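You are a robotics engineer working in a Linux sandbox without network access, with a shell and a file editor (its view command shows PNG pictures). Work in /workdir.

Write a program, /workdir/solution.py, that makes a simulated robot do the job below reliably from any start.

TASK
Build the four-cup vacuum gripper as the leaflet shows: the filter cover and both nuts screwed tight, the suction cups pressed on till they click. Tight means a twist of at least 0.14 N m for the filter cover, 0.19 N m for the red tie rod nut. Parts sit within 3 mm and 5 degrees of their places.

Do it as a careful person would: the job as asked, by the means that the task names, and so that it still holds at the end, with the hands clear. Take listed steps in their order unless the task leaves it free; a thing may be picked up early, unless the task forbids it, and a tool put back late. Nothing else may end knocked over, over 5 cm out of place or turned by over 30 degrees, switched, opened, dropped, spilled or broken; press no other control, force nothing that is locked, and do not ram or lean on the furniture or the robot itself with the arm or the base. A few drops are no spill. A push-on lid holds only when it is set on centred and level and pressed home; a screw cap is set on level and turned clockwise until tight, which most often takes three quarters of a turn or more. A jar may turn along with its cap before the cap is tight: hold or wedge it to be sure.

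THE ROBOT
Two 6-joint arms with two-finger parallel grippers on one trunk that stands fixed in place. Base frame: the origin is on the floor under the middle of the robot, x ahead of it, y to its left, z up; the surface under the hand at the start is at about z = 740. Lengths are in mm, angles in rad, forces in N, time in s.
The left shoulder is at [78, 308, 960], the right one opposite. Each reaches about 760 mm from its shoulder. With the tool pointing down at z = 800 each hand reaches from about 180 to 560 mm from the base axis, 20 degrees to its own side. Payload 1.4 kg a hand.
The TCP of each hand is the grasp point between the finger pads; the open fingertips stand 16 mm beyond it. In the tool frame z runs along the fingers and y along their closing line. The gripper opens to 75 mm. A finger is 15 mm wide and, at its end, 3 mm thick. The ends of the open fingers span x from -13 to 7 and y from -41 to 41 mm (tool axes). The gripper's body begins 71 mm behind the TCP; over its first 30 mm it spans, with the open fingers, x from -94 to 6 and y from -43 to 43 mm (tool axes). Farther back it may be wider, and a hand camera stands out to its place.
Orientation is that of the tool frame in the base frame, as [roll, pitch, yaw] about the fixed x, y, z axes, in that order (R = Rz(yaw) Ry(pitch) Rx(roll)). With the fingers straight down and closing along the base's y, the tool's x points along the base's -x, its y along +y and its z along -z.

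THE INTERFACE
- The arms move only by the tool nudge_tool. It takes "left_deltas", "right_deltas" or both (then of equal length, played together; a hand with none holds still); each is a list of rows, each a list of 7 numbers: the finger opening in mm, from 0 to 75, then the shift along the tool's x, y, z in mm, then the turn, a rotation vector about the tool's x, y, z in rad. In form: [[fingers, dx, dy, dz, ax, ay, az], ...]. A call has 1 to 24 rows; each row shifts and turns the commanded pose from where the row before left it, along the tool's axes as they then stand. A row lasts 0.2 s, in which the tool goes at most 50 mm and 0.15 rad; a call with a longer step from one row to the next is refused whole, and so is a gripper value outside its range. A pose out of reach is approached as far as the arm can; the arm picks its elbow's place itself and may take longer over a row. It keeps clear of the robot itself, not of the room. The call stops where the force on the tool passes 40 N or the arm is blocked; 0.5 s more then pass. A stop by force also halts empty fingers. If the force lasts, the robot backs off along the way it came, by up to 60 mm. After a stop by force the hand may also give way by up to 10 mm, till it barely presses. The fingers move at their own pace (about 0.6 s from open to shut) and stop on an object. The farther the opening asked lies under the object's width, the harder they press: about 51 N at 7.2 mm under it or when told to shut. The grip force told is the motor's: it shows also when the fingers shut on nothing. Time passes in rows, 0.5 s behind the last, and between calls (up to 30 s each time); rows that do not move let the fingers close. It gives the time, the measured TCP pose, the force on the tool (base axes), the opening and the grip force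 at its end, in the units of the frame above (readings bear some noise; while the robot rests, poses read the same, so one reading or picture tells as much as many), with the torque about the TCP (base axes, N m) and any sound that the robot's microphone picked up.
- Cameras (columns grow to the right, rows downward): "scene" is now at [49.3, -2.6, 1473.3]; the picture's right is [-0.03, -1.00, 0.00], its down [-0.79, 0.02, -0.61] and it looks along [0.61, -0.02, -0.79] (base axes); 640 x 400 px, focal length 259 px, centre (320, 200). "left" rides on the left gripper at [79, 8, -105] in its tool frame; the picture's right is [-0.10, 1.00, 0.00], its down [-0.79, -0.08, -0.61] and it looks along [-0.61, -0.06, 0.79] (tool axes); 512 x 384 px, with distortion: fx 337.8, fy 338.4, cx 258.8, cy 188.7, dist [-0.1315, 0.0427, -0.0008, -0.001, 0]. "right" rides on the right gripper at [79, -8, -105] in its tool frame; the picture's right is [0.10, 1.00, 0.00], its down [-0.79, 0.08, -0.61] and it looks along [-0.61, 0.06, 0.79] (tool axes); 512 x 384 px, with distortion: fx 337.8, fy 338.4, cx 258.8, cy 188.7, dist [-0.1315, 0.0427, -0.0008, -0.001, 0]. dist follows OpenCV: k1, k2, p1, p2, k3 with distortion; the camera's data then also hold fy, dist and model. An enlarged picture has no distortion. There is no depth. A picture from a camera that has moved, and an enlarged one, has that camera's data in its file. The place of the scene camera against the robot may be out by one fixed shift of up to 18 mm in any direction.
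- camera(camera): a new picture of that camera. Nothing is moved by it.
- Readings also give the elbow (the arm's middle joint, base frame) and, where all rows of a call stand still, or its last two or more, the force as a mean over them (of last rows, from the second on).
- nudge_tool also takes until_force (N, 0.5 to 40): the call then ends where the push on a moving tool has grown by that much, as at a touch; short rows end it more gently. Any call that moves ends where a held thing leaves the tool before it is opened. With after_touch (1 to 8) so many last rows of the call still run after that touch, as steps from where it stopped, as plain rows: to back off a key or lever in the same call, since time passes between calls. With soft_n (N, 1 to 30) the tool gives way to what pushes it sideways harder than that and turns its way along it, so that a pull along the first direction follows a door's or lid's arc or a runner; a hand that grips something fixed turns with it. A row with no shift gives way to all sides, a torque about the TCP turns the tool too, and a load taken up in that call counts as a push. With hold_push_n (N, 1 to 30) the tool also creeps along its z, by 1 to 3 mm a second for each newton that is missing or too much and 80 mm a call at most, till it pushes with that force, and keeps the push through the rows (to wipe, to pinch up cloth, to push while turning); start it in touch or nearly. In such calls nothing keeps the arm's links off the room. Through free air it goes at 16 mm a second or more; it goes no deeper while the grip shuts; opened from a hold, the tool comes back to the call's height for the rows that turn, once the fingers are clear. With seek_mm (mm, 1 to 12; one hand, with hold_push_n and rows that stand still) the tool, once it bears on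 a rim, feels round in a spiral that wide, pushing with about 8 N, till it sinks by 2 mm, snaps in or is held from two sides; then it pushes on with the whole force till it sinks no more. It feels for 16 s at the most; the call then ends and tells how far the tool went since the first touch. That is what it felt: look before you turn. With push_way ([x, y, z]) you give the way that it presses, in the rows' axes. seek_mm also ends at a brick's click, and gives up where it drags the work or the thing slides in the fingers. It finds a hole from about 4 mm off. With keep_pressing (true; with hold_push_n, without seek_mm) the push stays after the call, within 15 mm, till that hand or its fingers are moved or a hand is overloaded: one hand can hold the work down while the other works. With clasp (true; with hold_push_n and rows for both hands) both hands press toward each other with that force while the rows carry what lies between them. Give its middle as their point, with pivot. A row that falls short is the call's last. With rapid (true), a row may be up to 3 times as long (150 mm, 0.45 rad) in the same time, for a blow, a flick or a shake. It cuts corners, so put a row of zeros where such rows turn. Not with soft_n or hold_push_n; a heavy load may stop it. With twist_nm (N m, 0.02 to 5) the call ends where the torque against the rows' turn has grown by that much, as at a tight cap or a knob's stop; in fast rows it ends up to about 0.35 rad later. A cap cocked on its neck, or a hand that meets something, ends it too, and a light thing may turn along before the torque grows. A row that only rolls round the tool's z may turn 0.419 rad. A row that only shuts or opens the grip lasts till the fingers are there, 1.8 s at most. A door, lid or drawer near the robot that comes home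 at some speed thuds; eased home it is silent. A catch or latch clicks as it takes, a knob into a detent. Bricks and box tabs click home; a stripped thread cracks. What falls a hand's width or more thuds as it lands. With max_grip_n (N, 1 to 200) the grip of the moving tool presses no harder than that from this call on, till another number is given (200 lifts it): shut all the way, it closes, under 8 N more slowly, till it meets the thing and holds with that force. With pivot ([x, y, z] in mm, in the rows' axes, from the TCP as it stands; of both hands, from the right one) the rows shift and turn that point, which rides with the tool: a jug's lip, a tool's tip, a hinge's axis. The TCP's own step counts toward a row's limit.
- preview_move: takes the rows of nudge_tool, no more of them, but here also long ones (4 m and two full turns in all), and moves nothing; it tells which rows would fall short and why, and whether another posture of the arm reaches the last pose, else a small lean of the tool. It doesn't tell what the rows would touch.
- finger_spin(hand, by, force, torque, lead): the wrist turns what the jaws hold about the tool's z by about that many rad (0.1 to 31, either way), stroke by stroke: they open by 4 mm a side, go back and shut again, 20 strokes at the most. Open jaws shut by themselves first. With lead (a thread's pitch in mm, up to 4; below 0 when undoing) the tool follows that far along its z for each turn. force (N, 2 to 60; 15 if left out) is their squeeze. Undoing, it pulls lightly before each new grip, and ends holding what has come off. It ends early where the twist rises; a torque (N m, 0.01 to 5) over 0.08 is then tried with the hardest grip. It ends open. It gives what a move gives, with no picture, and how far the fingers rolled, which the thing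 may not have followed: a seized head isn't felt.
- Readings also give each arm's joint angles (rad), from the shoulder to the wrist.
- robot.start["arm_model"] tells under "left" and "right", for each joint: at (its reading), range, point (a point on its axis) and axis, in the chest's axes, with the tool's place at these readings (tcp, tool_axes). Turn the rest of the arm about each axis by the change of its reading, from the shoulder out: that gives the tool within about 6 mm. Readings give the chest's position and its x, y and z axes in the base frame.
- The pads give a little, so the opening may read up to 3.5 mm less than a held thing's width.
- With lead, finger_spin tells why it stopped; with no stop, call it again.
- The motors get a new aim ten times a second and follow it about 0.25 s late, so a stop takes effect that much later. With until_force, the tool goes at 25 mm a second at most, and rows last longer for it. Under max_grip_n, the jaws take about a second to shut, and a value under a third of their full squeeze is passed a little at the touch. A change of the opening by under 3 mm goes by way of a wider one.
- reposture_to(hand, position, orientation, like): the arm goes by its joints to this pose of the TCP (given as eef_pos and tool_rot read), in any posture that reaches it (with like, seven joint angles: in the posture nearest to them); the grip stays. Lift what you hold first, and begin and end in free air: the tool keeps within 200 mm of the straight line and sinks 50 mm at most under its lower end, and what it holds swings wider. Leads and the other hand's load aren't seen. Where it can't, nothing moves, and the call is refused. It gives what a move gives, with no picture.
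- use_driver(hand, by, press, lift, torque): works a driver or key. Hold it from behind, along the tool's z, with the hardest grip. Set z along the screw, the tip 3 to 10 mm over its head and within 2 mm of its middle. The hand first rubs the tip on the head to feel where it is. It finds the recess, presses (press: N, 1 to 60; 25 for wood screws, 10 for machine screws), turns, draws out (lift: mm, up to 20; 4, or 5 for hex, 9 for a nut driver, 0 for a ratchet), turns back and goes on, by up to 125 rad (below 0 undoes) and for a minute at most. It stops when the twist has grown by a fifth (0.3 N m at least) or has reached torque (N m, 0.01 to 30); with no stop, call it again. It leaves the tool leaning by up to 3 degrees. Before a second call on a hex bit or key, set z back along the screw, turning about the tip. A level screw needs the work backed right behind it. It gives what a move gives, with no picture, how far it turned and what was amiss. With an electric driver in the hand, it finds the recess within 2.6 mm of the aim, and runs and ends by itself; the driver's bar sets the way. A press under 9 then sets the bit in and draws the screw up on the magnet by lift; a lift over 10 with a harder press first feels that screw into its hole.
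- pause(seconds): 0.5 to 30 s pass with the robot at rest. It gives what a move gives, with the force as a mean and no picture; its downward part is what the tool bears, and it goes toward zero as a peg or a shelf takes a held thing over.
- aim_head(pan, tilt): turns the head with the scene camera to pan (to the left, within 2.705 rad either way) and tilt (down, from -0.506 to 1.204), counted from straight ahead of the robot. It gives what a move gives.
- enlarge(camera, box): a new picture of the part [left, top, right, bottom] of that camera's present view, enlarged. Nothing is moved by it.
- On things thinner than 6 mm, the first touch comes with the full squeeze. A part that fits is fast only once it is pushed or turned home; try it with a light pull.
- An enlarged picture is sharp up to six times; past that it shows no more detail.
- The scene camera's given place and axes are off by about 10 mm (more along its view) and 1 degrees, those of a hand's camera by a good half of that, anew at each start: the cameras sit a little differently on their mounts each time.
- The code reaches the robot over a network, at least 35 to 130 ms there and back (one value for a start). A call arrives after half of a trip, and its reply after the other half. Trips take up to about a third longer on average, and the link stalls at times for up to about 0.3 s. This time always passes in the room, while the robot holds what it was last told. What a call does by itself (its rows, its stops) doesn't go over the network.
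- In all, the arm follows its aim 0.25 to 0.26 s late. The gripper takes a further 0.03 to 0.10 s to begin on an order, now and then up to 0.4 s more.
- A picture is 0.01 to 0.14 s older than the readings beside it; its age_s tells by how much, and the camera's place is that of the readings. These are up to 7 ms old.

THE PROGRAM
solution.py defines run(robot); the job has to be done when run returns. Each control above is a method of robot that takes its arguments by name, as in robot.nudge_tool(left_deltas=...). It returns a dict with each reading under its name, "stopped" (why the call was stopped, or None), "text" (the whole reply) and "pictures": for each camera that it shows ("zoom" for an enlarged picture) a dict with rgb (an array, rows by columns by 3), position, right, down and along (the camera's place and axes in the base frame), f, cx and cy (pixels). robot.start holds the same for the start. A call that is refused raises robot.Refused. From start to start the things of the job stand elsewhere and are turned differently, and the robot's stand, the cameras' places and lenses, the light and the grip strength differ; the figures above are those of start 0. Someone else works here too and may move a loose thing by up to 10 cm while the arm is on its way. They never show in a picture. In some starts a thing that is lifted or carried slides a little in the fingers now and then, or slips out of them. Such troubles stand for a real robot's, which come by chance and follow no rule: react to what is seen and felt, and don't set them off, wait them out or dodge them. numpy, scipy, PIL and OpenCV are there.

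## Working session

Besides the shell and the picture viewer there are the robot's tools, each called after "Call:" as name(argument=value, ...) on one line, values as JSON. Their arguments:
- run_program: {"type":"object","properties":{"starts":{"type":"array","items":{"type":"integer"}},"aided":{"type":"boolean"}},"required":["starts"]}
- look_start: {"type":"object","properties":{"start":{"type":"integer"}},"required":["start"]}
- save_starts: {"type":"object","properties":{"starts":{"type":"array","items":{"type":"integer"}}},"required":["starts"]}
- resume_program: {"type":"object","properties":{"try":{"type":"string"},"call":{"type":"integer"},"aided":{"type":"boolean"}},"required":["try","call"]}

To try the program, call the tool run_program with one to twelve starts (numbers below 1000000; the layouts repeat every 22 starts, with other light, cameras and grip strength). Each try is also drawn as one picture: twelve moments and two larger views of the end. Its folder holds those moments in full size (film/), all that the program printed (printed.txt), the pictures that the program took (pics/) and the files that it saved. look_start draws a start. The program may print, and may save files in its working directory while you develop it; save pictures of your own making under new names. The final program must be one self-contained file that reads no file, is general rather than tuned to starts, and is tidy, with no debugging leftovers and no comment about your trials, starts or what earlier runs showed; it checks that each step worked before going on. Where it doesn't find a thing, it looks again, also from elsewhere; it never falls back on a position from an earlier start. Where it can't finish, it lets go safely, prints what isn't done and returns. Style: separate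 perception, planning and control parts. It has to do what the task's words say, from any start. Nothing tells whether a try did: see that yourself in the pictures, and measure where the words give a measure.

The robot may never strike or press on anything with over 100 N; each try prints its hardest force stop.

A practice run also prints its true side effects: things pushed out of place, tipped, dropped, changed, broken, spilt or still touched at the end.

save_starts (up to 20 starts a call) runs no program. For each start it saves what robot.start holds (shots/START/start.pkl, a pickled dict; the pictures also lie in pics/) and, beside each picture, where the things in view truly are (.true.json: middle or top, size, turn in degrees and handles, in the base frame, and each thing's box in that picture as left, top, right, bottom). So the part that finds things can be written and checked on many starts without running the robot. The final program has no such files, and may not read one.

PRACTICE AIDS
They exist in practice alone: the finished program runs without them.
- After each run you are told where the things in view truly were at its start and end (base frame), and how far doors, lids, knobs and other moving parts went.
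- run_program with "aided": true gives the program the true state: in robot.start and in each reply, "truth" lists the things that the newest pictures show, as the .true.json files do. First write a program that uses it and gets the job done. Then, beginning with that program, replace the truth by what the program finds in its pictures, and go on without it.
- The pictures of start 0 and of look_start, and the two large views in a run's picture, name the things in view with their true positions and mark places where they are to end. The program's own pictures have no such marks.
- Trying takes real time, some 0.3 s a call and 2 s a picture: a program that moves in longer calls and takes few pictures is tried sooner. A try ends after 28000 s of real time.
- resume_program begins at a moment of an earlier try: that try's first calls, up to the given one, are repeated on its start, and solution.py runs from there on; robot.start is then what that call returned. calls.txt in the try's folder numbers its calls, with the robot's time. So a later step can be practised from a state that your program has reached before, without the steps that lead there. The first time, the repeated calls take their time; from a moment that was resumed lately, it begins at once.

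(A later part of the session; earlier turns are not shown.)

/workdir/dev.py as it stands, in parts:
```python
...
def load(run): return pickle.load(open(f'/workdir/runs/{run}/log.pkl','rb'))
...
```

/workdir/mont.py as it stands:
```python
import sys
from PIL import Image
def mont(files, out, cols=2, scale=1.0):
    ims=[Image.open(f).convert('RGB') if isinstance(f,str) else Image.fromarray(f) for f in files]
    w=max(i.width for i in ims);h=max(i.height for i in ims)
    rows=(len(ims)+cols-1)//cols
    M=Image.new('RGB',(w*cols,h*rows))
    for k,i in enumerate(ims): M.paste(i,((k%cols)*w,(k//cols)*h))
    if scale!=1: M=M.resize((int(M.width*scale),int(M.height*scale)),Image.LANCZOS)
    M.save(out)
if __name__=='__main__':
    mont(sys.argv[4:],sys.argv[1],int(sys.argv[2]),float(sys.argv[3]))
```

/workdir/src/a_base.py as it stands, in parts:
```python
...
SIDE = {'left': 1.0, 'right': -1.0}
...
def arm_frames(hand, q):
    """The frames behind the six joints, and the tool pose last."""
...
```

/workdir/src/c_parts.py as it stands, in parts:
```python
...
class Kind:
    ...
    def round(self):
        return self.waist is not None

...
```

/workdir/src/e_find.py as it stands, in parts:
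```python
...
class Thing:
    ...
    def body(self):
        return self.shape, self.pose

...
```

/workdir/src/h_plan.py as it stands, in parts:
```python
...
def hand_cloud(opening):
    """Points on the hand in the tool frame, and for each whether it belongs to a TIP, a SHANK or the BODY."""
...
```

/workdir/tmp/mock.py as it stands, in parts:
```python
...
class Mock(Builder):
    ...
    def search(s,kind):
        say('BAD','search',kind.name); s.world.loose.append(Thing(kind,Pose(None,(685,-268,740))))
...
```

```bash
cd /workdir; cat > tmp/pv2.py <<'EOF'
from dev import *
B,OK,BAD=pickle.load(open('tmp/body.pkl','rb'))
pts=hand_cloud(75)[0]
def cloud(h,q):
    f=arm_frames(h,q); return f[-1](pts)*(1,SIDE[h],1)
ok=[cloud(h,q) for h,q in OK[::1]]; bad=[cloud(h,q) for h,q in BAD]
ok=np.array(ok); bad=np.array(bad)
def d(c,X,Z):
    dx,dz=c[...,0]-X,c[...,2]-Z
    return (np.hypot(np.maximum(dx,0),np.maximum(dz,0))+np.minimum(np.maximum(dx,dz),0)).min(-1)
best=[]
for X in range(140,230,10):
    for Z in range(800,880,10):
        a,b=d(ok,X,Z),d(bad,X,Z)
        t=np.percentile(a,0.1); best.append(((b<t+3).mean(),X,Z,t,np.percentile(b,[50,75,90,95]).round()))
best.sort(key=lambda t:-t[0])
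for b in best[:5]: print(b)
_,X,Z,t,_=best[0]
b=d(bad,X,Z)
for (h,q),v in zip(BAD,b):
    if v>t+14:
        f=arm_frames(h,q); s=np.array([1,SIDE[h],1])
        print(h[0],round(v-t),q.round(2),'elb',(f[2].p*s).round(),'wr',(f[4].p*s).round(),'tcp',(f[-1].p*s).round())
EOF
./py tmp/pv2.py
```

```text
(np.float64(0.26521739130434785), 140, 860, np.float64(-6.550451050933781), array([ 8., 18., 22., 25.]))
(np.float64(0.26521739130434785), 150, 870, np.float64(-16.55045105093378), array([-2.,  6., 12., 14.]))
(np.float64(0.1782608695652174), 140, 870, np.float64(-16.55045105093378), array([ 4., 15., 21., 23.]))
(np.float64(0.17391304347826086), 140, 850, np.float64(-0.838942375808651), array([14., 21., 24., 27.]))
(np.float64(0.17391304347826086), 150, 860, np.float64(-10.838942375808651), array([ 2.,  9., 13., 16.]))
l 24 [ 1.28  0.72  1.35  1.27  1.7  -0.57] elb [ 115.  114. 1158.] wr [ 180. -106. 1021.] tcp [204. -28. 870.]
l 31 [ 1.23  0.84  1.35  1.08  1.9  -1.2 ] elb [ 131.   96. 1136.] wr [ 206. -117.  971.] tcp [282. -54. 830.]
l 28 [ 0.95  0.22  2.47 -0.29  1.02 -0.52] elb [ 105.  237. 1218.] wr [228.  65. 969.] tcp [217. -36. 830.]
l 24 [-0.8   0.1   2.47  0.6   1.54  0.82] elb [  93.  334. 1223.] wr [218. 463. 974.] tcp [220. 411. 810.]
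l 16 [ 1.41  0.02  2.31  0.75  1.75 -1.92] elb [  64.  274. 1224.] wr [ 100.   54. 1025.] tcp [174.  40. 870.]
l 19 [ 1.18  0.57  1.8   0.9   1.86 -1.14] elb [ 121.  149. 1182.] wr [198. -39. 974.] tcp [263.  28. 830.]
l 21 [ 0.25  0.1   2.67 -0.03  1.75  0.4 ] elb [ 104.  289. 1223.] wr [274. 245. 949.] tcp [305. 250. 780.]
l 29 [ 0.9   0.31  2.18  1.09  1.8  -0.46] elb [ 122.  222. 1212.] wr [225.  93. 986.] tcp [206. 208. 860.]
l 26 [ 1.13  0.49  1.73  0.86  1.16 -1.41] elb [ 121.  170. 1193.] wr [ 222.  -45. 1020.] tcp [200. -60. 850.]
l 16 [ 1.09  0.24  2.19  0.91  1.77 -0.79] elb [  98.  228. 1217.] wr [186.  58. 998.] tcp [214. 140. 850.]
l 22 [0.81 0.46 2.17 0.28 1.76 0.66] elb [ 154.  201. 1197.] wr [286.  63. 942.] tcp [294.  62. 770.]
l 24 [ 0.58 -0.05  2.53  0.7   1.6  -0.6 ] elb [  65.  297. 1224.] wr [229. 190. 994.] tcp [209. 238. 830.]
l 16 [ 1.19  0.25  2.12  0.1   1.35 -0.27] elb [  92.  221. 1216.] wr [ 189.  -21. 1025.] tcp [191. -96. 870.]
l 20 [ 1.01  0.33  2.14  0.66  1.32 -1.52] elb [ 116.  212. 1210.] wr [223.  42. 982.] tcp [224.  43. 810.]
l 21 [1.09 0.16 2.23 0.44 1.63 0.18] elb [  89.  246. 1221.] wr [ 198.   39. 1012.] tcp [203.  32. 840.]
l 22 [ 0.74  0.48  2.04  1.28  1.73 -0.2 ] elb [ 164.  205. 1195.] wr [272. 105. 972.] tcp [197. 221. 870.]
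l 29 [ 0.96  0.48  2.1   0.89  1.75 -0.48] elb [ 141.  184. 1194.] wr [230.  55. 949.] tcp [220. 156. 810.]
l 28 [1.24 0.85 1.04 1.25 1.65 1.61] elb [ 130.   93. 1134.] wr [ 211. -145. 1039.] tcp [ 182. -156.  870.]
l 24 [1.23 0.12 2.14 0.94 2.   1.7 ] elb [  77.  252. 1222.] wr [ 153.   41. 1039.] tcp [180.  54. 870.]
l 17 [ 1.22 -0.15  2.55  0.78  2.26  1.63] elb [  53.  318. 1221.] wr [ 124.  125. 1006.] tcp [191. 153. 850.]
l 26 [1.21 0.42 1.78 0.73 1.71 0.59] elb [ 105.  180. 1201.] wr [ 191.  -52. 1032.] tcp [190. -52. 860.]
l 21 [1.19 0.31 2.07 0.75 1.92 1.54] elb [  97.  207. 1212.] wr [ 176.    9. 1001.] tcp [191.  15. 830.]
l 28 [ 0.28 -0.4   2.61  0.92  1.39 -1.47] elb [ -20.  323. 1203.] wr [ 204.  258. 1031.] tcp [207. 272. 860.]
l 23 [-0.54 -0.24  2.65  0.65  1.41 -1.09] elb [  23.  278. 1216.] wr [ 208.  389. 1001.] tcp [196. 396. 830.]
l 24 [ 1.21  0.84  1.21  1.11  1.16 -1.63] elb [ 136.   97. 1136.] wr [ 222. -130. 1000.] tcp [ 197. -138.  830.]
l 25 [-0.47 -0.25  2.6   0.84  1.27 -1.75] elb [  21.  280. 1216.] wr [ 209.  377. 1012.] tcp [212. 370. 840.]
l 22 [ 1.07  0.49  1.9   0.67  1.23 -1.34] elb [ 129.  173. 1193.] wr [232. -18. 981.] tcp [220. -29. 810.]
l 24 [ 1.19  0.78  1.41  0.85  1.45 -0.85] elb [ 137.  109. 1147.] wr [ 227. -116.  981.] tcp [ 234. -101.  810.]
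l 33 [-0.15 -0.17  2.74  0.42  1.84  1.09] elb [  37.  297. 1220.] wr [226. 324. 972.] tcp [229. 332. 800.]
l 24 [ 1.02  0.07  2.28  0.86  1.64 -0.82] elb [  80.  267. 1223.] wr [ 191.   86. 1021.] tcp [207. 144. 860.]
l 16 [ 0.9   0.06  2.44  0.63  1.5  -1.41] elb [  83.  272. 1224.] wr [204. 119. 989.] tcp [226. 142. 820.]
l 41 [ 0.26  0.08  2.63  0.47  1.37 -1.77] elb [  99.  289. 1223.] wr [248. 249. 952.] tcp [252. 258. 780.]
l 40 [-1.2  -0.08  2.5   1.22  1.11  0.69] elb [  60.  300. 1223.] wr [ 122.  460. 1013.] tcp [180. 335. 910.]
l 18 [1.28 0.68 1.59 0.17 2.46 0.74] elb [ 114.  122. 1165.] wr [ 194. -141.  998.] tcp [ 317. -164.  880.]
l 16 [1.16 0.35 2.07 0.28 2.51 1.04] elb [ 105.  198. 1208.] wr [200. -20. 996.] tcp [317.  -7. 870.]
l 25 [ 1.33  0.92  1.22  1.15  2.22 -1.33] elb [ 115.   76. 1119.] wr [ 169. -145.  964.] tcp [293. -88. 860.]
l 14 [ 0.93 -0.2   2.68  0.93  2.04 -1.02] elb [  41.  325. 1219.] wr [148. 183. 991.] tcp [200. 294. 870.]
l 19 [ 0.4   0.1   2.32  1.09  1.63 -0.15] elb [ 103.  282. 1223.] wr [ 270.  212. 1009.] tcp [184. 266. 870.]
l 19 [-0.86 -0.03  2.48  0.75  1.47  1.07] elb [  68.  310. 1224.] wr [ 198.  460. 1000.] tcp [220. 400. 840.]
l 28 [1.16 0.35 2.02 0.71 1.71 1.15] elb [ 104.  199. 1208.] wr [ 190.   -2. 1001.] tcp [173.  -2. 830.]
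l 27 [ 0.63 -0.06  2.38  0.96  1.64 -0.46] elb [  63.  298. 1223.] wr [ 232.  174. 1027.] tcp [200. 235. 870.]
l 20 [0.72 0.52 2.19 0.43 1.57 0.71] elb [ 174.  200. 1189.] wr [291.  97. 916.] tcp [246.  97. 750.]
l 25 [-0.09 -0.04  2.41  1.03  1.48  0.32] elb [  70.  301. 1224.] wr [ 264.  318. 1018.] tcp [185. 283. 870.]
l 15 [ 0.25 -0.17  2.5   0.99  1.69 -0.6 ] elb [  35.  306. 1220.] wr [ 236.  256. 1023.] tcp [185. 314. 870.]
l 18 [ 1.36  0.74  1.28  1.19  1.65 -0.95] elb [ 102.  107. 1156.] wr [ 153. -130. 1031.] tcp [193. -86. 870.]
l 24 [ 0.89  0.28  2.23  0.56  1.1  -1.41] elb [ 118.  229. 1214.] wr [243.  75. 978.] tcp [218.  48. 810.]
l 19 [ 0.76 -0.17  2.73 -0.13  2.3   0.67] elb [  43.  316. 1220.] wr [211. 157. 991.] tcp [320. 178. 860.]
l 39 [ 0.96  0.45  2.12  0.49  1.41 -1.08] elb [ 137.  190. 1198.] wr [246.  34. 952.] tcp [252.  45. 780.]
l 28 [ 0.79 -0.16  2.58  0.15  0.93 -0.75] elb [  45.  315. 1221.] wr [ 219.  139. 1014.] tcp [203.  47. 870.]
l 16 [ 1.06 -0.36  2.61  0.93  1.73 -1.38] elb [  24.  364. 1207.] wr [ 135.  166. 1027.] tcp [188. 211. 870.]
l 27 [0.6  0.26 2.2  0.85 1.13 1.17] elb [ 134.  250. 1215.] wr [288. 145. 988.] tcp [194.  79. 860.]
l 29 [1.08 1.14 0.75 1.21 1.01 1.66] elb [ 182.   71. 1071.] wr [ 302. -154.  978.] tcp [ 196. -221.  860.]
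l 22 [-0.11 -0.19  2.51  1.09  2.23  1.99] elb [  29.  297. 1219.] wr [ 230.  318. 1026.] tcp [199. 385. 870.]
l 18 [ 1.31  0.39  2.1   0.41  2.11 -2.02] elb [  90.  185. 1205.] wr [145. -22. 975.] tcp [273. -38. 860.]
l 22 [ 0.64  0.1   2.45  0.7   1.13 -1.82] elb [  97.  273. 1223.] wr [240. 167. 979.] tcp [214. 145. 810.]
l 26 [0.97 0.19 2.33 0.65 1.88 1.65] elb [  99.  243. 1219.] wr [206.  86. 982.] tcp [213.  92. 810.]
l 29 [ 1.09  0.5   1.92  0.73  1.67 -1.43] elb [ 128.  169. 1191.] wr [222. -13. 971.] tcp [271.  23. 810.]
l 19 [0.68 0.08 2.35 0.67 1.14 1.66] elb [  93.  274. 1223.] wr [ 254.  143. 1002.] tcp [192.  53. 870.]
l 18 [ 0.95  0.05  2.38  0.85  1.72 -0.83] elb [  79.  274. 1224.] wr [ 193.  114. 1005.] tcp [210. 188. 850.]
l 26 [ 1.04  0.82  2.45 -1.28  1.44 -0.06] elb [ 168.  115. 1139.] wr [215.  33. 858.] tcp [265. -91. 750.]
l 15 [-1.11 -0.2   2.55  0.83  1.39  1.37] elb [  46.  271. 1219.] wr [ 141.  463. 1016.] tcp [198. 418. 860.]
l 18 [ 0.37 -0.23  2.68  0.79  1.9  -1.23] elb [  24.  314. 1217.] wr [203. 245. 991.] tcp [208. 343. 850.]
l 19 [ 0.83 -0.17  2.67  0.06  1.21 -0.5 ] elb [  43.  318. 1220.] wr [201. 144. 998.] tcp [210.  76. 840.]
l 18 [0.78 0.24 2.45 0.59 1.96 1.91] elb [ 118.  242. 1217.] wr [226. 135. 950.] tcp [238. 158. 780.]
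l 29 [-0.54 -0.09  2.39  0.95  1.59 -0.19] elb [  57.  298. 1223.] wr [ 241.  408. 1031.] tcp [184. 387. 870.]
l 22 [ 0.98  0.02  2.58 -0.19  1.31 -0.28] elb [  74.  279. 1224.] wr [201.  90. 990.] tcp [218.   8. 840.]
l 14 [-0.56 -0.34  2.69  0.93  0.87 -1.79] elb [   3.  264. 1209.] wr [ 177.  373. 1005.] tcp [205. 303. 850.]
l 25 [1.07 0.27 2.03 0.93 1.77 2.02] elb [ 103.  220. 1214.] wr [ 207.   31. 1022.] tcp [202.  25. 850.]
l 23 [ 1.14  0.42  1.92  0.55  1.5  -0.27] elb [ 114.  184. 1201.] wr [ 213.  -30. 1002.] tcp [213. -31. 830.]
l 27 [ 0.83  0.36  2.19  0.67  1.   -1.72] elb [ 136.  216. 1207.] wr [258.  82. 964.] tcp [214.  52. 800.]
l 29 [-0.37  0.07  2.55  0.65  1.48  0.61] elb [  97.  314. 1223.] wr [250. 374. 967.] tcp [211. 315. 810.]
l 19 [-0.27 -0.37  2.63  0.83  2.29  1.49] elb [ -13.  280. 1206.] wr [ 210.  342. 1024.] tcp [194. 417. 870.]
l 25 [ 0.9  -0.14  2.39  0.7   1.39 -0.74] elb [  49.  314. 1221.] wr [ 200.  124. 1042.] tcp [200. 123. 870.]
l 23 [ 0.69 -0.31  2.51  0.78  1.48 -0.55] elb [  14.  338. 1212.] wr [ 202.  183. 1041.] tcp [198. 196. 870.]
l 39 [-0.41  0.14  2.62  0.37  1.9   1.53] elb [ 113.  323. 1221.] wr [248. 381. 942.] tcp [243. 392. 770.]
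l 34 [-0.65  0.1   2.54  0.62  1.4   0.99] elb [  96.  328. 1223.] wr [226. 427. 964.] tcp [232. 351. 810.]
l 15 [1.07 0.87 1.42 0.78 1.88 1.33] elb [ 166.  106. 1131.] wr [277. -96. 942.] tcp [287. -93. 770.]
l 26 [-0.17 -0.09  2.65  0.76  1.14 -1.98] elb [  57.  300. 1223.] wr [226. 328. 978.] tcp [219. 293. 810.]
l 25 [ 0.6  -0.11  2.4   0.93  1.59 -0.23] elb [  52.  305. 1222.] wr [ 233.  183. 1032.] tcp [194. 225. 870.]
l 39 [-0.15  0.17  2.6   0.52  1.88  2.01] elb [ 123.  310. 1220.] wr [257. 331. 942.] tcp [250. 342. 770.]
l 39 [ 0.71  0.09  2.52  0.59  1.84 -1.34] elb [  94.  271. 1223.] wr [224. 160. 968.] tcp [264. 238. 820.]
l 30 [0.65 0.21 2.19 1.01 1.44 0.45] elb [ 120.  255. 1218.] wr [ 271.  140. 1006.] tcp [181. 157. 860.]
l 28 [-0.58  0.09  2.3   0.97  1.61 -0.17] elb [  97.  324. 1223.] wr [ 260.  430. 1012.] tcp [185. 399. 860.]
l 25 [ 1.33  1.01  0.93  0.48  1.56 -0.01] elb [ 118.   64. 1101.] wr [ 189. -227. 1014.] tcp [ 206. -301.  860.]
l 26 [ 0.63  0.3   2.37  0.9   1.85 -0.54] elb [ 139.  242. 1212.] wr [247. 164. 954.] tcp [208. 276. 830.]
l 26 [ 1.46 -0.26  2.63  1.03  2.05 -1.06] elb [  54.  349. 1215.] wr [  77.  154. 1010.] tcp [180. 220. 890.]
l 26 [1.31 0.89 1.01 0.93 1.71 0.4 ] elb [ 119.   82. 1125.] wr [ 191. -182. 1032.] tcp [ 199. -192.  860.]
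l 29 [ 1.03  0.37  2.1   0.77  1.68 -0.81] elb [ 120.  201. 1206.] wr [219.  37. 978.] tcp [237. 102. 820.]
l 31 [-0.89  0.04  2.54  0.64  0.99  1.42] elb [  80.  325. 1224.] wr [191. 460. 974.] tcp [279. 366. 860.]
l 21 [ 0.94  0.03  2.31  0.97  1.69 -0.59] elb [  77.  277. 1224.] wr [ 198.  111. 1024.] tcp [196. 189. 870.]
l 18 [ 1.08  0.06  2.35  0.73  1.56 -1.55] elb [  77.  267. 1223.] wr [ 175.   84. 1007.] tcp [211. 104. 840.]
l 18 [ 0.28  0.04  2.68 -0.    1.73  0.34] elb [  88.  292. 1224.] wr [268. 240. 959.] tcp [302. 243. 790.]
l 37 [ 1.13 -0.14  2.56  1.19  2.1  -0.79] elb [  53.  316. 1221.] wr [ 127.  159. 1011.] tcp [190. 283. 910.]
l 25 [1.23 0.73 1.27 1.09 1.57 0.01] elb [ 126.  116. 1158.] wr [ 211. -121. 1039.] tcp [199. -89. 870.]
l 22 [ 1.26  0.81  1.31  0.6   1.55 -0.05] elb [ 125.  100. 1143.] wr [ 209. -158. 1000.] tcp [ 217. -185.  830.]
l 21 [-0.31 -0.08  2.42  0.99  1.7  -0.59] elb [  60.  300. 1223.] wr [ 253.  362. 1022.] tcp [176. 385. 870.]
l 23 [ 0.64 -0.07  2.37  0.87  1.45  1.28] elb [  62.  298. 1223.] wr [ 238.  168. 1029.] tcp [187. 129. 870.]
l 27 [-0.18 -0.26  2.77  0.54  0.94 -1.41] elb [  12.  291. 1215.] wr [210. 327. 980.] tcp [230. 267. 820.]
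l 23 [ 0.77 -0.4   2.66  0.76  1.93  1.22] elb [   0.  358. 1203.] wr [ 171.  193. 1021.] tcp [189. 203. 850.]
r 52 [ 0.36 -0.49  2.42  1.13  1.56 -0.09] elb [ -38.  338. 1192.] wr [ 201.  246. 1089.] tcp [174. 260. 920.]
r 26 [ 1.1   0.42  2.01  0.42  1.4  -0.54] elb [ 119.  186. 1201.] wr [221. -15. 982.] tcp [220. -27. 810.]
r 30 [1.12 0.8  1.24 0.99 1.29 1.97] elb [ 151.  112. 1144.] wr [ 262. -117. 1015.] tcp [ 200. -185.  870.]
r 28 [1.11 0.71 1.52 0.99 1.54 0.35] elb [ 146.  127. 1160.] wr [246. -72. 981.] tcp [203. -31. 820.]
r 17 [ 0.54 -0.2   2.56  0.62  0.76 -1.34] elb [  32.  317. 1219.] wr [ 228.  200. 1015.] tcp [193. 115. 870.]
r 31 [ 0.54  0.26  2.42  0.7   1.66 -0.34] elb [ 136.  254. 1215.] wr [260. 179. 950.] tcp [208. 245. 800.]
r 27 [0.99 0.14 2.12 0.91 1.65 1.86] elb [  91.  253. 1221.] wr [ 215.   64. 1039.] tcp [196.  41. 870.]
r 23 [ 1.28  0.79  1.56 -0.1   1.59  0.01] elb [ 119.  101. 1146.] wr [ 198. -161.  969.] tcp [ 229. -257.  830.]
r 18 [1.07 0.5  1.73 0.82 1.31 1.96] elb [ 130.  173. 1192.] wr [ 245.  -37. 1018.] tcp [ 189. -104.  870.]
r 30 [ 0.82  0.43  1.96  1.17  1.58 -0.02] elb [ 149.  205. 1200.] wr [273.  72. 994.] tcp [201. 152. 860.]
r 26 [-0.72 -0.05  2.46  0.71  1.58  0.5 ] elb [  65.  304. 1224.] wr [ 222.  443. 1007.] tcp [209. 406. 840.]
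r 30 [ 1.21  0.87  1.27  1.14  1.7  -0.76] elb [ 138.   92. 1130.] wr [ 218. -123.  975.] tcp [248. -55. 820.]
r 30 [ 1.18  0.67  1.66  1.32  1.97 -0.61] elb [ 130.  131. 1167.] wr [200. -39. 978.] tcp [243.  88. 870.]
r 51 [-0.26 -0.46  2.56  0.9   1.53 -0.32] elb [ -34.  276. 1197.] wr [ 210.  339. 1051.] tcp [190. 340. 880.]
r 29 [ 0.8   0.18  2.41  0.53  1.5  -1.28] elb [ 106.  252. 1220.] wr [232. 121. 969.] tcp [248. 149. 800.]
r 27 [0.37 0.08 2.44 0.74 1.01 1.36] elb [  98.  285. 1223.] wr [269. 218. 986.] tcp [202. 110. 870.]
r 20 [ 1.18  0.15  2.09  0.89  1.4  -1.5 ] elb [  83.  245. 1221.] wr [ 170.   32. 1041.] tcp [184.  39. 870.]
r 21 [ 0.93  0.07  2.36  0.74  1.6  -0.8 ] elb [  82.  270. 1223.] wr [ 204.  105. 1005.] tcp [212. 154. 840.]
r 15 [ 0.8   0.14  2.46  0.95  2.   -0.76] elb [ 100.  258. 1221.] wr [202. 153. 974.] tcp [213. 281. 860.]
r 22 [ 1.25  0.6   1.6   0.26  1.31 -0.31] elb [ 114.  139. 1178.] wr [ 204. -126. 1024.] tcp [ 198. -202.  870.]
```

```bash
cd /workdir; cat > tmp/pv2.py <<'EOF'
from dev import *
B,OK,BAD=pickle.load(open('tmp/body.pkl','rb'))
BAD=[(h,b) for h,a,b in B]
pts=hand_cloud(75)[0]
def cloud(h,q):
    f=arm_frames(h,q); return f[-1](pts)*(1,SIDE[h],1)
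ok=np.array([cloud(h,q) for h,q in OK]); bad=np.array([cloud(h,q) for h,q in BAD])
def d(c,X,Z): return np.maximum(c[...,0]-X,c[...,2]-Z).min(-1)
for name,m in (('all',pts[:,0]<999),('nocam',pts[:,0]<10)):
  best=[]
  for X in range(160,230,5):
    for Z in range(840,940,5):
        a,b=d(ok[:,m],X,Z),d(bad[:,m],X,Z)
        best.append((((b>0).mean()*4+(a<0).mean()).round(3),X,Z,(b>0).sum(),(a<0).mean().round(3)))
  best.sort(); print(name,best[:4])
_,X,Z,_,_=best[0]
b=d(bad,X,Z)
for (h,q),v in list(zip(BAD,b)):
    if v>0:
        f=arm_frames(h,q); s=np.array([1,SIDE[h],1])
        print(h[0],round(v),q.round(2),'elb',(f[2].p*s).round(),'wr',(f[4].p*s).round(),'tcp',(f[-1].p*s).round())
EOF
./py tmp/pv2.py | head -24 | sed 's/np.float64//g; s/np.int64//g'
```

```text
all [((0.124), 175, 860, (2), (0.089)), ((0.149), 175, 865, (2), (0.114)), ((0.157), 180, 860, (2), (0.122)), ((0.163), 175, 870, (2), (0.128))]
nocam [((0.675), 225, 935, (6), (0.57)), ((0.687), 225, 930, (7), (0.564)), ((0.698), 225, 925, (8), (0.557)), ((0.704), 220, 935, (10), (0.528))]
```

```bash
cd /workdir; cat tmp/mock.py tmp/ed.py; cat > tmp/ls.py <<'EOF'
import re,glob,sys,collections,numpy as np
L=collections.defaultdict(list);S=collections.defaultdict(list);V=collections.defaultdict(list);A=[]
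for f in sorted(glob.glob(f'runs/{sys.argv[1]}_*/log.txt')):
    for l in open(f):
        m=re.search(r'PLAN (\D+) \[',l)
        if m: k=m[1]
        m=re.search(r's\] load (\S+)',l)
        if m: L[k].append(float(m[1]))
        m=re.search(r's\] sight (\D+) (\S+) (\S+)',l)
        if m: S[m[1]].append((float(m[2]),float(m[3])))
        m=re.search(r'VERIFY (\D+) (-?\d\S*) (\S+)',l)
        if m and m[1] not in('nut','filter cover'): V[m[1]].append(float(m[2]))
        m=re.search(r's\] assembly (\S+)',l)
        if m: A.append(float(m[1]))
for k in L: print(k,'load',np.sort(L[k])[:8],np.median(L[k]),'| sight sup',np.sort([s[0] for s in S[k]])[:5],'share',np.sort([s[1] for s in S[k]])[:5],'| h',np.sort(V[k])[-3:])
print(np.sort(A)[:8])
EOF
./py tmp/ls.py 022
```

```text
import dev, sys, time, traceback
from dev import *
from tmp.scan import load_world
G=dev.__dict__; LOG=[]
def desc(g): return f"{g.hand[0]}{g.channel[1] or ''} d{round(azimuth(-g.pose.R[:,0])/RAD)} l{round(slant_of(g.pose.R.T@UP)/RAD)} s{round(g.slant/RAD)} o{g.opening:.0f}"
G.update(say=lambda *a: LOG.append(' '.join(map(str,a))) if a[0] in ('PLAN','SETBACK','HINDRANCE','SITE','BAD') else None, shot=lambda *a:None, checkpoint=lambda *a:None, tw=lambda *a:'', versus=lambda *a:'', first_line=lambda *a:'', desc=desc, overview=lambda *a:None)
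say=G['say']
class Fake:
    class Refused(Exception): pass
    def __init__(s):
        s.t=0; s.n=0; s.pose={h:tool_pose(h,vec(0.1,0.3,1.5,1.3,1.57,0.1)) for h in SIDE}; s.start=s.reply(); s.start['pictures']={h:None for h in SIDE}
    def reply(s):
        r=dict(stopped=None,text='')
        for h,p in s.pose.items():
            r.update({h+'_eef_pos':p.p,h+'_tool_rot':Rotation.from_matrix(p.R).as_euler('xyz'),h+'_wrist_force':[0,0,0],h+'_ft_torque':[0,0,0],h+'_joint angles':[0]*7})
        return r
    def nudge_tool(s,**k):
        h='left' if 'left_deltas' in k else 'right'; rows=k[h+'_deltas']; s.t+=.6+.2*len(rows); s.n+=1; worst=9
        for r in rows:
            if norm(r[1:4])>50 or norm(r[4:])>.15 or not 0<=r[0]<=75: raise s.Refused(str(np.round(r,2)))
            s.pose[h]=s.pose[h]*Pose(rot(r[4:]),r[1:4]); worst=min(worst,joint_slack(joints_for(h,s.pose[h].R,s.pose[h].p)))
        if worst<-0.05: say('BAD','slack',round(worst,2),traceback.extract_stack()[-5].name,traceback.extract_stack()[-6].name)
        return s.reply()
G['giving']=lambda *a: np.zeros(6)
Arm.width=property(lambda a: a.opening if a.opening>0 else a.fake)
Arm.twist=property(lambda a: 0.4)
class Mock(Builder):
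    def survey(s):
        for arm in s.arms.values(): s.park(arm)
        s.world.carried=False
    def get_ready(s): s.survey()
    def search(s,kind):
        say('BAD','search',kind.name); s.world.loose.append(Thing(kind,Pose(None,(685,-268,740))))
    def sight(s,arm,thing): s.rig.robot.n+=7; return s.world.replace(thing,thing.at(thing.pose))
    def take(s,thing,grip): s.arms[grip.hand].fake=grip.place[1]; return super().take(thing,grip)
    def inspect(s,arm): s.rig.robot.n+=7
    def find_assembly(s,arm,view=None): s.rig.robot.n+=7; return s.world.assembly.pose
    def height_over_seat(s,arm,slot):
        s.rig.robot.n+=7
        if slot.kind.torque: s.world.fill(slot,slot.depth-1)
        return 0.0
    def start_thread(s,*a): super().start_thread(*a); return True
    def regrip(s,arm,slot,squeeze): arm.fake=slot.kind.grip[1]; return super().regrip(arm,slot,squeeze)
def mock(k,verbose=False):
    LOG.clear(); t0=time.time(); r=Fake(); b=Mock(r); b.world=load_world(k); G['print']=lambda *a:None
    try: b.build()
    except Impasse: pass
    except Exception: LOG.append('BAD '+traceback.format_exc()[-700:])
    b.finish()
    short=[l for l in LOG if not l.startswith('PLAN')]; plans=[l for l in LOG if l.startswith('PLAN')]
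    print(k,'left',len(b.to_do),'sim',round(r.t),'cpu',round(time.time()-t0),'legs',len(plans),'maxcost',max(float(l.split()[-2]) for l in plans) if plans else None,'|',' | '.join(LOG if verbose else dict.fromkeys(short)).replace('| PLAN','\n   PLAN'),flush=True)
    return b
if __name__=='__main__':
    for k in sys.argv[1:]:
        if k!='-v': mock(int(k),'-v' in sys.argv)
def sub(f,a,b,n=1):
    s=open(f).read(); assert a in s,(f,a); open(f,'w').write(s.replace(a,b) if n==0 else s.replace(a,b,n))
def cut(f,a,b,new):
    s=open(f).read(); i=s.index(a); j=s.index(b,i) if b else len(s); open(f,'w').write(s[:i]+new+s[j:])
filter cover load [0.77 0.77 0.8  0.81 0.81 0.81 0.82 0.82] 0.86 | sight sup [0.   0.62 0.68 0.7  0.71] share [0.   0.79 0.84 0.84 0.84] | h []
spring load [0.39 0.42 0.42 0.44 0.45 0.45 0.45 0.45] 0.53 | sight sup [0.38 0.4  0.43 0.47 0.47] share [0.25 0.25 0.26 0.27 0.29] | h [1.8 2.7 3.4]
flange load [0.59 0.65 0.65 0.65 0.66 0.67 0.67 0.7 ] 0.72 | sight sup [0.7  0.71 0.72 0.73 0.75] share [0.6  0.64 0.67 0.68 0.7 ] | h []
filter element load [0.68 0.7  0.75 0.75 0.78 0.8  0.83 0.83] 0.92 | sight sup [0.   0.65 0.69 0.7  0.71] share [0.   0.34 0.37 0.37 0.4 ] | h [0.5 0.6 0.6]
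spacer load [0.44 0.44 0.44 0.45 0.45 0.45 0.45 0.45] 0.66 | sight sup [0.45 0.46 0.46 0.46 0.47] share [0.13 0.13 0.13 0.13 0.13] | h [0.9 1.1 2.3]
carrier bar load [0.79 0.82 0.82 0.83 0.84 0.84 0.84 0.87] 0.87 | sight sup [0.08 0.83 0.84 0.88 0.88] share [-0.56  0.77  0.77  0.8   0.81] | h [0.5 0.6 0.8]
plunger load [0.34 0.35 0.37 0.37 0.38 0.67 0.67 0.7 ] 0.83 | sight sup [0.   0.   0.   0.7  0.71] share [0.   0.   0.   0.41 0.48] | h [1.3 2.  2.3]
keeper bar load [0.81 0.85 0.86 0.87 0.88 0.89 0.89 0.92] 0.925 | sight sup [0.86 0.9  0.91 0.92 0.94] share [0.9  0.91 0.92 0.92 0.92] | h [0.2 0.3 0.3]
nut load [0.54 0.56 0.57 0.57 0.57 0.57 0.57 0.57] 0.625 | sight sup [0.   0.62 0.62 0.62 0.63] share [0.   0.83 0.84 0.84 0.84] | h []
suction cup load [0.63 0.63 0.66 0.66 0.67 0.67 0.67 0.67] 0.745 | sight sup [0.71 0.71 0.71 0.74 0.74] share [0.79 0.8  0.8  0.82 0.83] | h [1.4 1.4 2.4]
[0.6  0.6  0.6  0.61 0.63 0.63 0.63 0.63]
```

```bash
cd /workdir; sed -n 1,176p src/b_solids.py | grep -v "^\s*$" | sed -n 5,135p; sed -n '/^OUTLINE_STEP/,$p' src/d_view.py | sed -n '/^class Outline/,$p' | grep -v "^\s*$"
```

```text
class Shape:
    """A rigid solid made of upright cones and convex blocks, with the edges a camera can see."""
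    def __init__(self):
        self.cones, self.blocks, self.rings, self.lines = [], [], [], []
        self._tables = None
    def lathe(self, profile, material, at=(0.0, 0.0), smooth=()):
        """A solid of revolution. The profile runs outward, up and inward again as (r, z) or
        (r, z, material of the stretch that ends there); corners listed in smooth show no ring."""
        for k, (a, b) in enumerate(zip(profile, profile[1:])):
            self.cones.append((*at, a[0], a[1], b[0], b[1], b[2] if len(b) > 2 else material))
        for k, corner in enumerate(profile):
            if corner[0] > 0 and k not in smooth:
                self.rings.append((*at, corner[0], corner[1]))
        return self
    def block(self, corners, material):
        hull = ConvexHull(np.array(corners, float))
        self.blocks.append((np.unique(hull.equations.round(6), axis=0), material, hull.points[hull.vertices]))
        return self
    def prism(self, outline, z0, z1, material, sharp=True):
        self.block([(x, y, z) for x, y in outline for z in (z0, z1)], material)
        for a, b in zip(outline, outline[1:] + outline[:1]):
            self.lines += [((*a, z), (*b, z)) for z in (z0, z1)]
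            if sharp:
                self.lines.append(((*a, z0), (*a, z1)))
        return self
    def box(self, length, width, z0, z1, material):
        x, y = length / 2, width / 2
        return self.prism([(-x, -y), (x, -y), (x, y), (-x, y)], z0, z1, material)
    def bore(self, x, radius, z, material=HOLE):
        """A hole in a flat top, seen as a dark disc."""
        return self.lathe([(radius, z + 0.02), (0, z + 0.02)], material, (x, 0.0))
    def join(self, other, shift):
        x, y, z = shift
        self.cones += [tuple(np.add(cone, (x, y, 0, z, 0, z, 0))) for cone in other.cones]
        self.rings += [tuple(np.add(ring, (x, y, 0, z))) for ring in other.rings]
        self.lines += [np.add(line, shift) for line in other.lines]
        for _, material, corners in other.blocks:
            self.block(corners + shift, material)
        return self
    @property
    def tables(self):
        if self._tables is None:
            cones = np.array(self.cones, float).reshape(-1, 7)
            points = [b[2] for b in self.blocks] + [np.array(l, float) for l in self.lines]
            for sx, sy in ((1, 0), (-1, 0), (0, 1), (0, -1)):
                for r, z in ((2, 3), (4, 5)):
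                    points.append(np.c_[cones[:, 0] + sx * cones[:, r], cones[:, 1] + sy * cones[:, r], cones[:, z]])
            points = np.concatenate(points)
            middle = (points.min(0) + points.max(0)) / 2
            self._tables = cones, middle, np.linalg.norm(points - middle, axis=1).max() * 1.05 + 1, points
        return self._tables
    @property
    def middle(self):
        return self.tables[1]
    @property
    def radius(self):
        return self.tables[2]
    @property
    def extremes(self):
        return self.tables[3]
    def box_corners(self):
        return np.array(list(itertools.product(*zip(self.extremes.min(0), self.extremes.max(0)))))
    def pieces(self):
        """The corners of convex pieces that together cover the solid."""
        circle = np.array([heading(k * math.pi / 8) for k in range(16)])
        return [block[2] for block in self.blocks] + [
            np.r_[(x, y, z0) + r0 * circle, (x, y, z1) + r1 * circle] for x, y, r0, z0, r1, z1, _ in self.cones if z1 > z0]
    def cast(self, eye, rays):
        """Distance along each unit ray to the solid (inf where it misses) and the material hit."""
        cones, middle, radius, _ = self.tables
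        depth, material = np.full(len(rays), np.inf), np.zeros(len(rays), int)
        ahead = rays @ (middle - eye)
        near = np.flatnonzero((norm(middle - eye) ** 2 - ahead ** 2 < radius ** 2) & (ahead > -radius))
        if not len(near):
            return depth, material
        d = rays[near]
        hits, kinds = [], []
        with np.errstate(all='ignore'):
            if len(cones):
                cx, cy, r0, z0, r1, z1, kind = cones.T
                ox, oy, dx, dy, dz = eye[0] - cx, eye[1] - cy, d[:, :1], d[:, 1:2], d[:, 2:]
                flat = np.abs(z1 - z0) < 1e-6
                slope = (r1 - r0) / np.where(flat, 1, z1 - z0)
                r_eye = r0 + slope * (eye[2] - z0)
                a = dx * dx + dy * dy - (slope * dz) ** 2
                b = ox * dx + oy * dy - r_eye * slope * dz
                root = np.sqrt(b * b - a * (ox * ox + oy * oy - r_eye ** 2))
                best = np.full(a.shape, np.inf)
                for t in ((-b - root) / a, (-b + root) / a):
                    z = eye[2] + t * dz
                    best = np.where((t > 0) & ((z - z0) * (z - z1) <= 0) & (t < best), t, best)
                t = (z0 - eye[2]) / dz
                r = np.hypot(ox + t * dx, oy + t * dy)
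                hits.append(np.where(flat, np.where((t > 0) & ((r - r0) * (r - r1) <= 0), t, np.inf), best))
                kinds += list(kind.astype(int))
            for planes, kind, _ in self.blocks:
                rate = d @ planes[:, :3].T
                t = -(planes[:, :3] @ eye + planes[:, 3]) / np.where(rate == 0, 1e-12, rate)
                enter, leave = np.where(rate < 0, t, -np.inf).max(1), np.where(rate >= 0, t, np.inf).min(1)
                hits.append(np.where((enter < leave) & (enter > 0), enter, np.inf)[:, None])
                kinds.append(kind)
        hits = np.concatenate(hits, axis=1)
        first = hits.argmin(1)
        depth[near] = hits[np.arange(len(near)), first]
        material[near] = np.where(np.isfinite(depth[near]), np.array(kinds)[first], NOTHING)
        return depth, material
    def edges(self, eye, spacing):
        """Points about `spacing` apart on all creases and outlines, and their tangents."""
        lines = list(self.lines)
        for cx, cy, r0, z0, r1, z1, _ in self.cones:
            if z1 - z0 < 1.5:
                continue
            away = math.hypot(eye[0] - cx, eye[1] - cy)
            cosine = (r0 + (r1 - r0) / (z1 - z0) * (eye[2] - z0)) / max(away, 1e-6)
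            if abs(cosine) < 1:
                for turn in (math.acos(cosine), -math.acos(cosine)):
                    c, s, _ = heading(math.atan2(eye[1] - cy, eye[0] - cx) + turn)
                    lines.append(((cx + r0 * c, cy + r0 * s, z0), (cx + r1 * c, cy + r1 * s, z1)))
        points, tangents = [], []
        if lines:
            ends = np.array(lines, float)
            span = ends[:, 1] - ends[:, 0]
            length = np.linalg.norm(span, axis=1)
            which, share = spread(length / spacing, 1)
            points.append(ends[which, 0] + share[:, None] * span[which])
            tangents.append((span / length[:, None])[which])
        if self.rings:
            rings = np.array(self.rings, float)
            which, share = spread(2 * math.pi * rings[:, 2] / spacing, 10)
class Outline:
    """Samples of the edges of some bodies that are visible in a view."""
    def __init__(self, view, bodies, others=(), step=OUTLINE_STEP, margin=3):
        eye = view.pose.p
        points, tangents, owner, index = [], [], [], []
        for k, (shape, pose) in enumerate(bodies):
            spacing = 2.0 ** (round(2 * math.log2(step / view.scale(pose(shape.middle)))) / 2)
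            p, t = shape.edges(pose.R.T @ (eye - pose.p), spacing)
            points.append(pose(p))
            tangents.append(t @ pose.R.T)
            owner.append(np.full(len(p), k))
            index.append(np.arange(len(p)))
        points, tangents, owner, index = (np.concatenate(a) for a in (points, tangents, owner, index))
        pixels = view.project(points)
        along = view.project(points + 0.1 * tangents) - pixels
        length = np.linalg.norm(along, axis=1)
        depth = (points - eye) @ view.pose.axis
        keep = np.flatnonzero(view.holds(pixels, margin) & (depth > 30) & (length * depth > 0.025 * view.f))
        points, pixels, owner, index = points[keep], pixels[keep], owner[keep], index[keep]
        normals = along[keep][:, ::-1] * (1, -1) / length[keep, None]
        distance = np.linalg.norm(points - eye, axis=1)
        reach = np.clip(0.25 * view.f / distance, 0.6, 1.5)[:, None]
        everything = list(bodies) + list(others)
        sides = [cast_all(everything, eye, view.rays(pixels + s * reach * normals)) for s in (-1, 1)]
        slack = 0.8 + 2.5 * reach[:, 0] * distance / view.f
        seen = np.maximum(sides[0][0], sides[1][0]) > distance - slack
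        for s in (-1, 1):
            hidden = cast_all(view.occluders(), eye, view.rays(pixels + s * 2.5 * normals))[0]
            seen &= hidden > distance
        self.points, self.pixels, self.normals = points[seen], pixels[seen], normals[seen]
        self.owner, self.index = owner[seen], index[seen]
        self.sides = np.c_[sides[0][1], sides[1][1]][seen]
    def __len__(self):
        return len(self.points)
def edge_contrast(before, after):
    """How much two colours differ, with changes of hue counted more than changes of brightness."""
    change = (after - before) / ((after + before).mean(-1, keepdims=True) / 2 + 20)
    grey = change.mean(-1, keepdims=True)
    hue = after / (after.mean(-1, keepdims=True) + 20) - before / (before.mean(-1, keepdims=True) + 20)
    hue -= hue.mean(-1, keepdims=True)
    return np.sqrt(grey[..., 0] ** 2 + 1.5 * (hue ** 2).sum(-1))
def find_edges(view, outline, reach):
    """For each sample the offset along its normal to the likeliest edge, and that edge's weight."""
    steps = np.arange(-math.ceil(reach) - 3, math.ceil(reach) + 3.1, 0.5)
    pixels = outline.pixels[:, None] + steps[None, :, None] * outline.normals[:, None]
    sideways = 1.3 * outline.normals[:, None, ::-1] * (1, -1)
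    colours = sum(view.sample(view.smooth, pixels + s * sideways) for s in (-1, 0, 1)) / 3
    slope = np.linalg.norm(colours[:, 4:] - colours[:, :-4], axis=2)[:, 1:-1]
    contrast = edge_contrast(colours[:, :-6], colours[:, 6:])
    steps = steps[3:-3]
    strength = contrast / (contrast + 0.12)
    peak = (slope[:, 1:-1] >= slope[:, :-2]) & (slope[:, 1:-1] > slope[:, 2:])
    score = peak * (strength * np.exp(-0.5 * (steps / (0.7 * reach)) ** 2))[:, 1:-1]
    best = score.argmax(1) + 1
    row = np.arange(len(best))
    a, b, c = slope[row, best - 1], slope[row, best], slope[row, best + 1]
    offset = steps[best] + 0.5 * np.clip(0.5 * (a - c) / np.minimum(a - 2 * b + c, -1e-6), -0.5, 0.5)
    weight = np.clip((strength[row, best] - 0.2) / 0.4, 0, 1) * (score.max(1) > 0)
    return offset, weight
def edge_jacobian(view, outline, pivot):
    """How the samples move along their normals as the bodies shift, and turn about the pivot."""
    local = (outline.points - view.pose.p) @ view.pose.R
    n = outline.normals
    gradient = np.c_[n, -(n * local[:, :2]).sum(1) / local[:, 2]] * (view.f / local[:, 2:]) @ view.pose.R.T
    return np.c_[gradient, np.cross(outline.points - pivot, gradient)]
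class Fit:
    """The result of a fit: the motion that was found, how sure it is and how well the edges agree."""
    def __init__(self, motion, information, support, count):
        self.motion, self.information, self.support, self.count = motion, information, support, count
def pose_prior(shift, turn, axes=np.eye(3)):
    """The information matrix for standard deviations along and about the given axes."""
    prior = np.zeros((6, 6))
    prior[:3, :3] = axes @ np.diag(np.ones(3) / np.square(shift)) @ axes.T
    prior[3:, 3:] = axes @ np.diag(np.ones(3) / np.square(turn)) @ axes.T
    return prior
def solve_edges(rows, reach, prior, so_far):
    """One robust step toward the edges found, from (Jacobian, offset, weight) of each view: the step,
    its information and the share of the edges that agree with it."""
    J, offset, weight = (np.concatenate(a) for a in zip(*rows))
    step = np.zeros(6)
    for width in (0.6 * reach, 0.4 * reach, 0.3 * reach):
        w = weight / (1 + ((offset - J @ step) / width) ** 2) ** 2 / (0.5 * reach) ** 2 * min(1.0, 150 / len(J))
        information = (J * w[:, None]).T @ J
        step = np.linalg.solve(information + prior, J.T @ (w * offset) - prior @ so_far)
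    return step, information, float(np.mean(weight * np.exp(-0.5 * (offset - J @ step) ** 2)))
def fit_edges(views, bodies, others=(), reaches=(6, 4, 3, 2, 2), prior=None, pivot=None):
    """Moves the bodies as one till their edges lie on those of the views. prior is the information
    matrix of the motion (shift, and turn about the pivot) around no motion at all."""
    pivot = bodies[0][1](bodies[0][0].middle) if pivot is None else pivot
    prior = pose_prior(30, 0.3) if prior is None else prior
    start = now = Pose(None, pivot)
    information, support, rows = np.zeros((6, 6)), 0.0, []
    for reach in reaches:
        motion, factor = now * start.inv(), 2 ** max(0, math.ceil(math.log2(reach / 8)))
        moved = [(shape, motion * pose) for shape, pose in bodies]
        outlines = [(view, Outline(view, moved, others)) for view in (view.reduced(factor) for view in views)]
        rows = [(edge_jacobian(view, outline, now.p), *find_edges(view, outline, reach / factor))
                for view, outline in outlines if len(outline)]
        if not rows:
            return Fit(motion, information, 0.0, 0)
        step, information, support = solve_edges(rows, reach / factor, prior, start.twist_to(now))
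        now = now.nudged(step)
    return Fit(now * start.inv(), information, support, sum(len(row[1]) for row in rows))
```

```bash
cd /workdir; ./py mont.py tmp/m.png 3 0.6 runs/022_start5/v0448_load.jpg runs/022_start5/v0541_load.jpg runs/022_start0/v0467_load.jpg; sed -n '/^def rec/,$p' dev.py
```

```text
def rec(f):
    d=pickle.load(open(f,'rb')); w=restore_world(World(),d['state']); a=d['state']['arms'][d['hand']]; m=restore_model(ArmModel(d['hand']),a)
    v=View(d['picture'],Pose(*d['pose']),a['balance'],[(hand_shape(d['width'],0.7),m.mount.inv())])
    return w,m,v,d,_T(a['load'])
```

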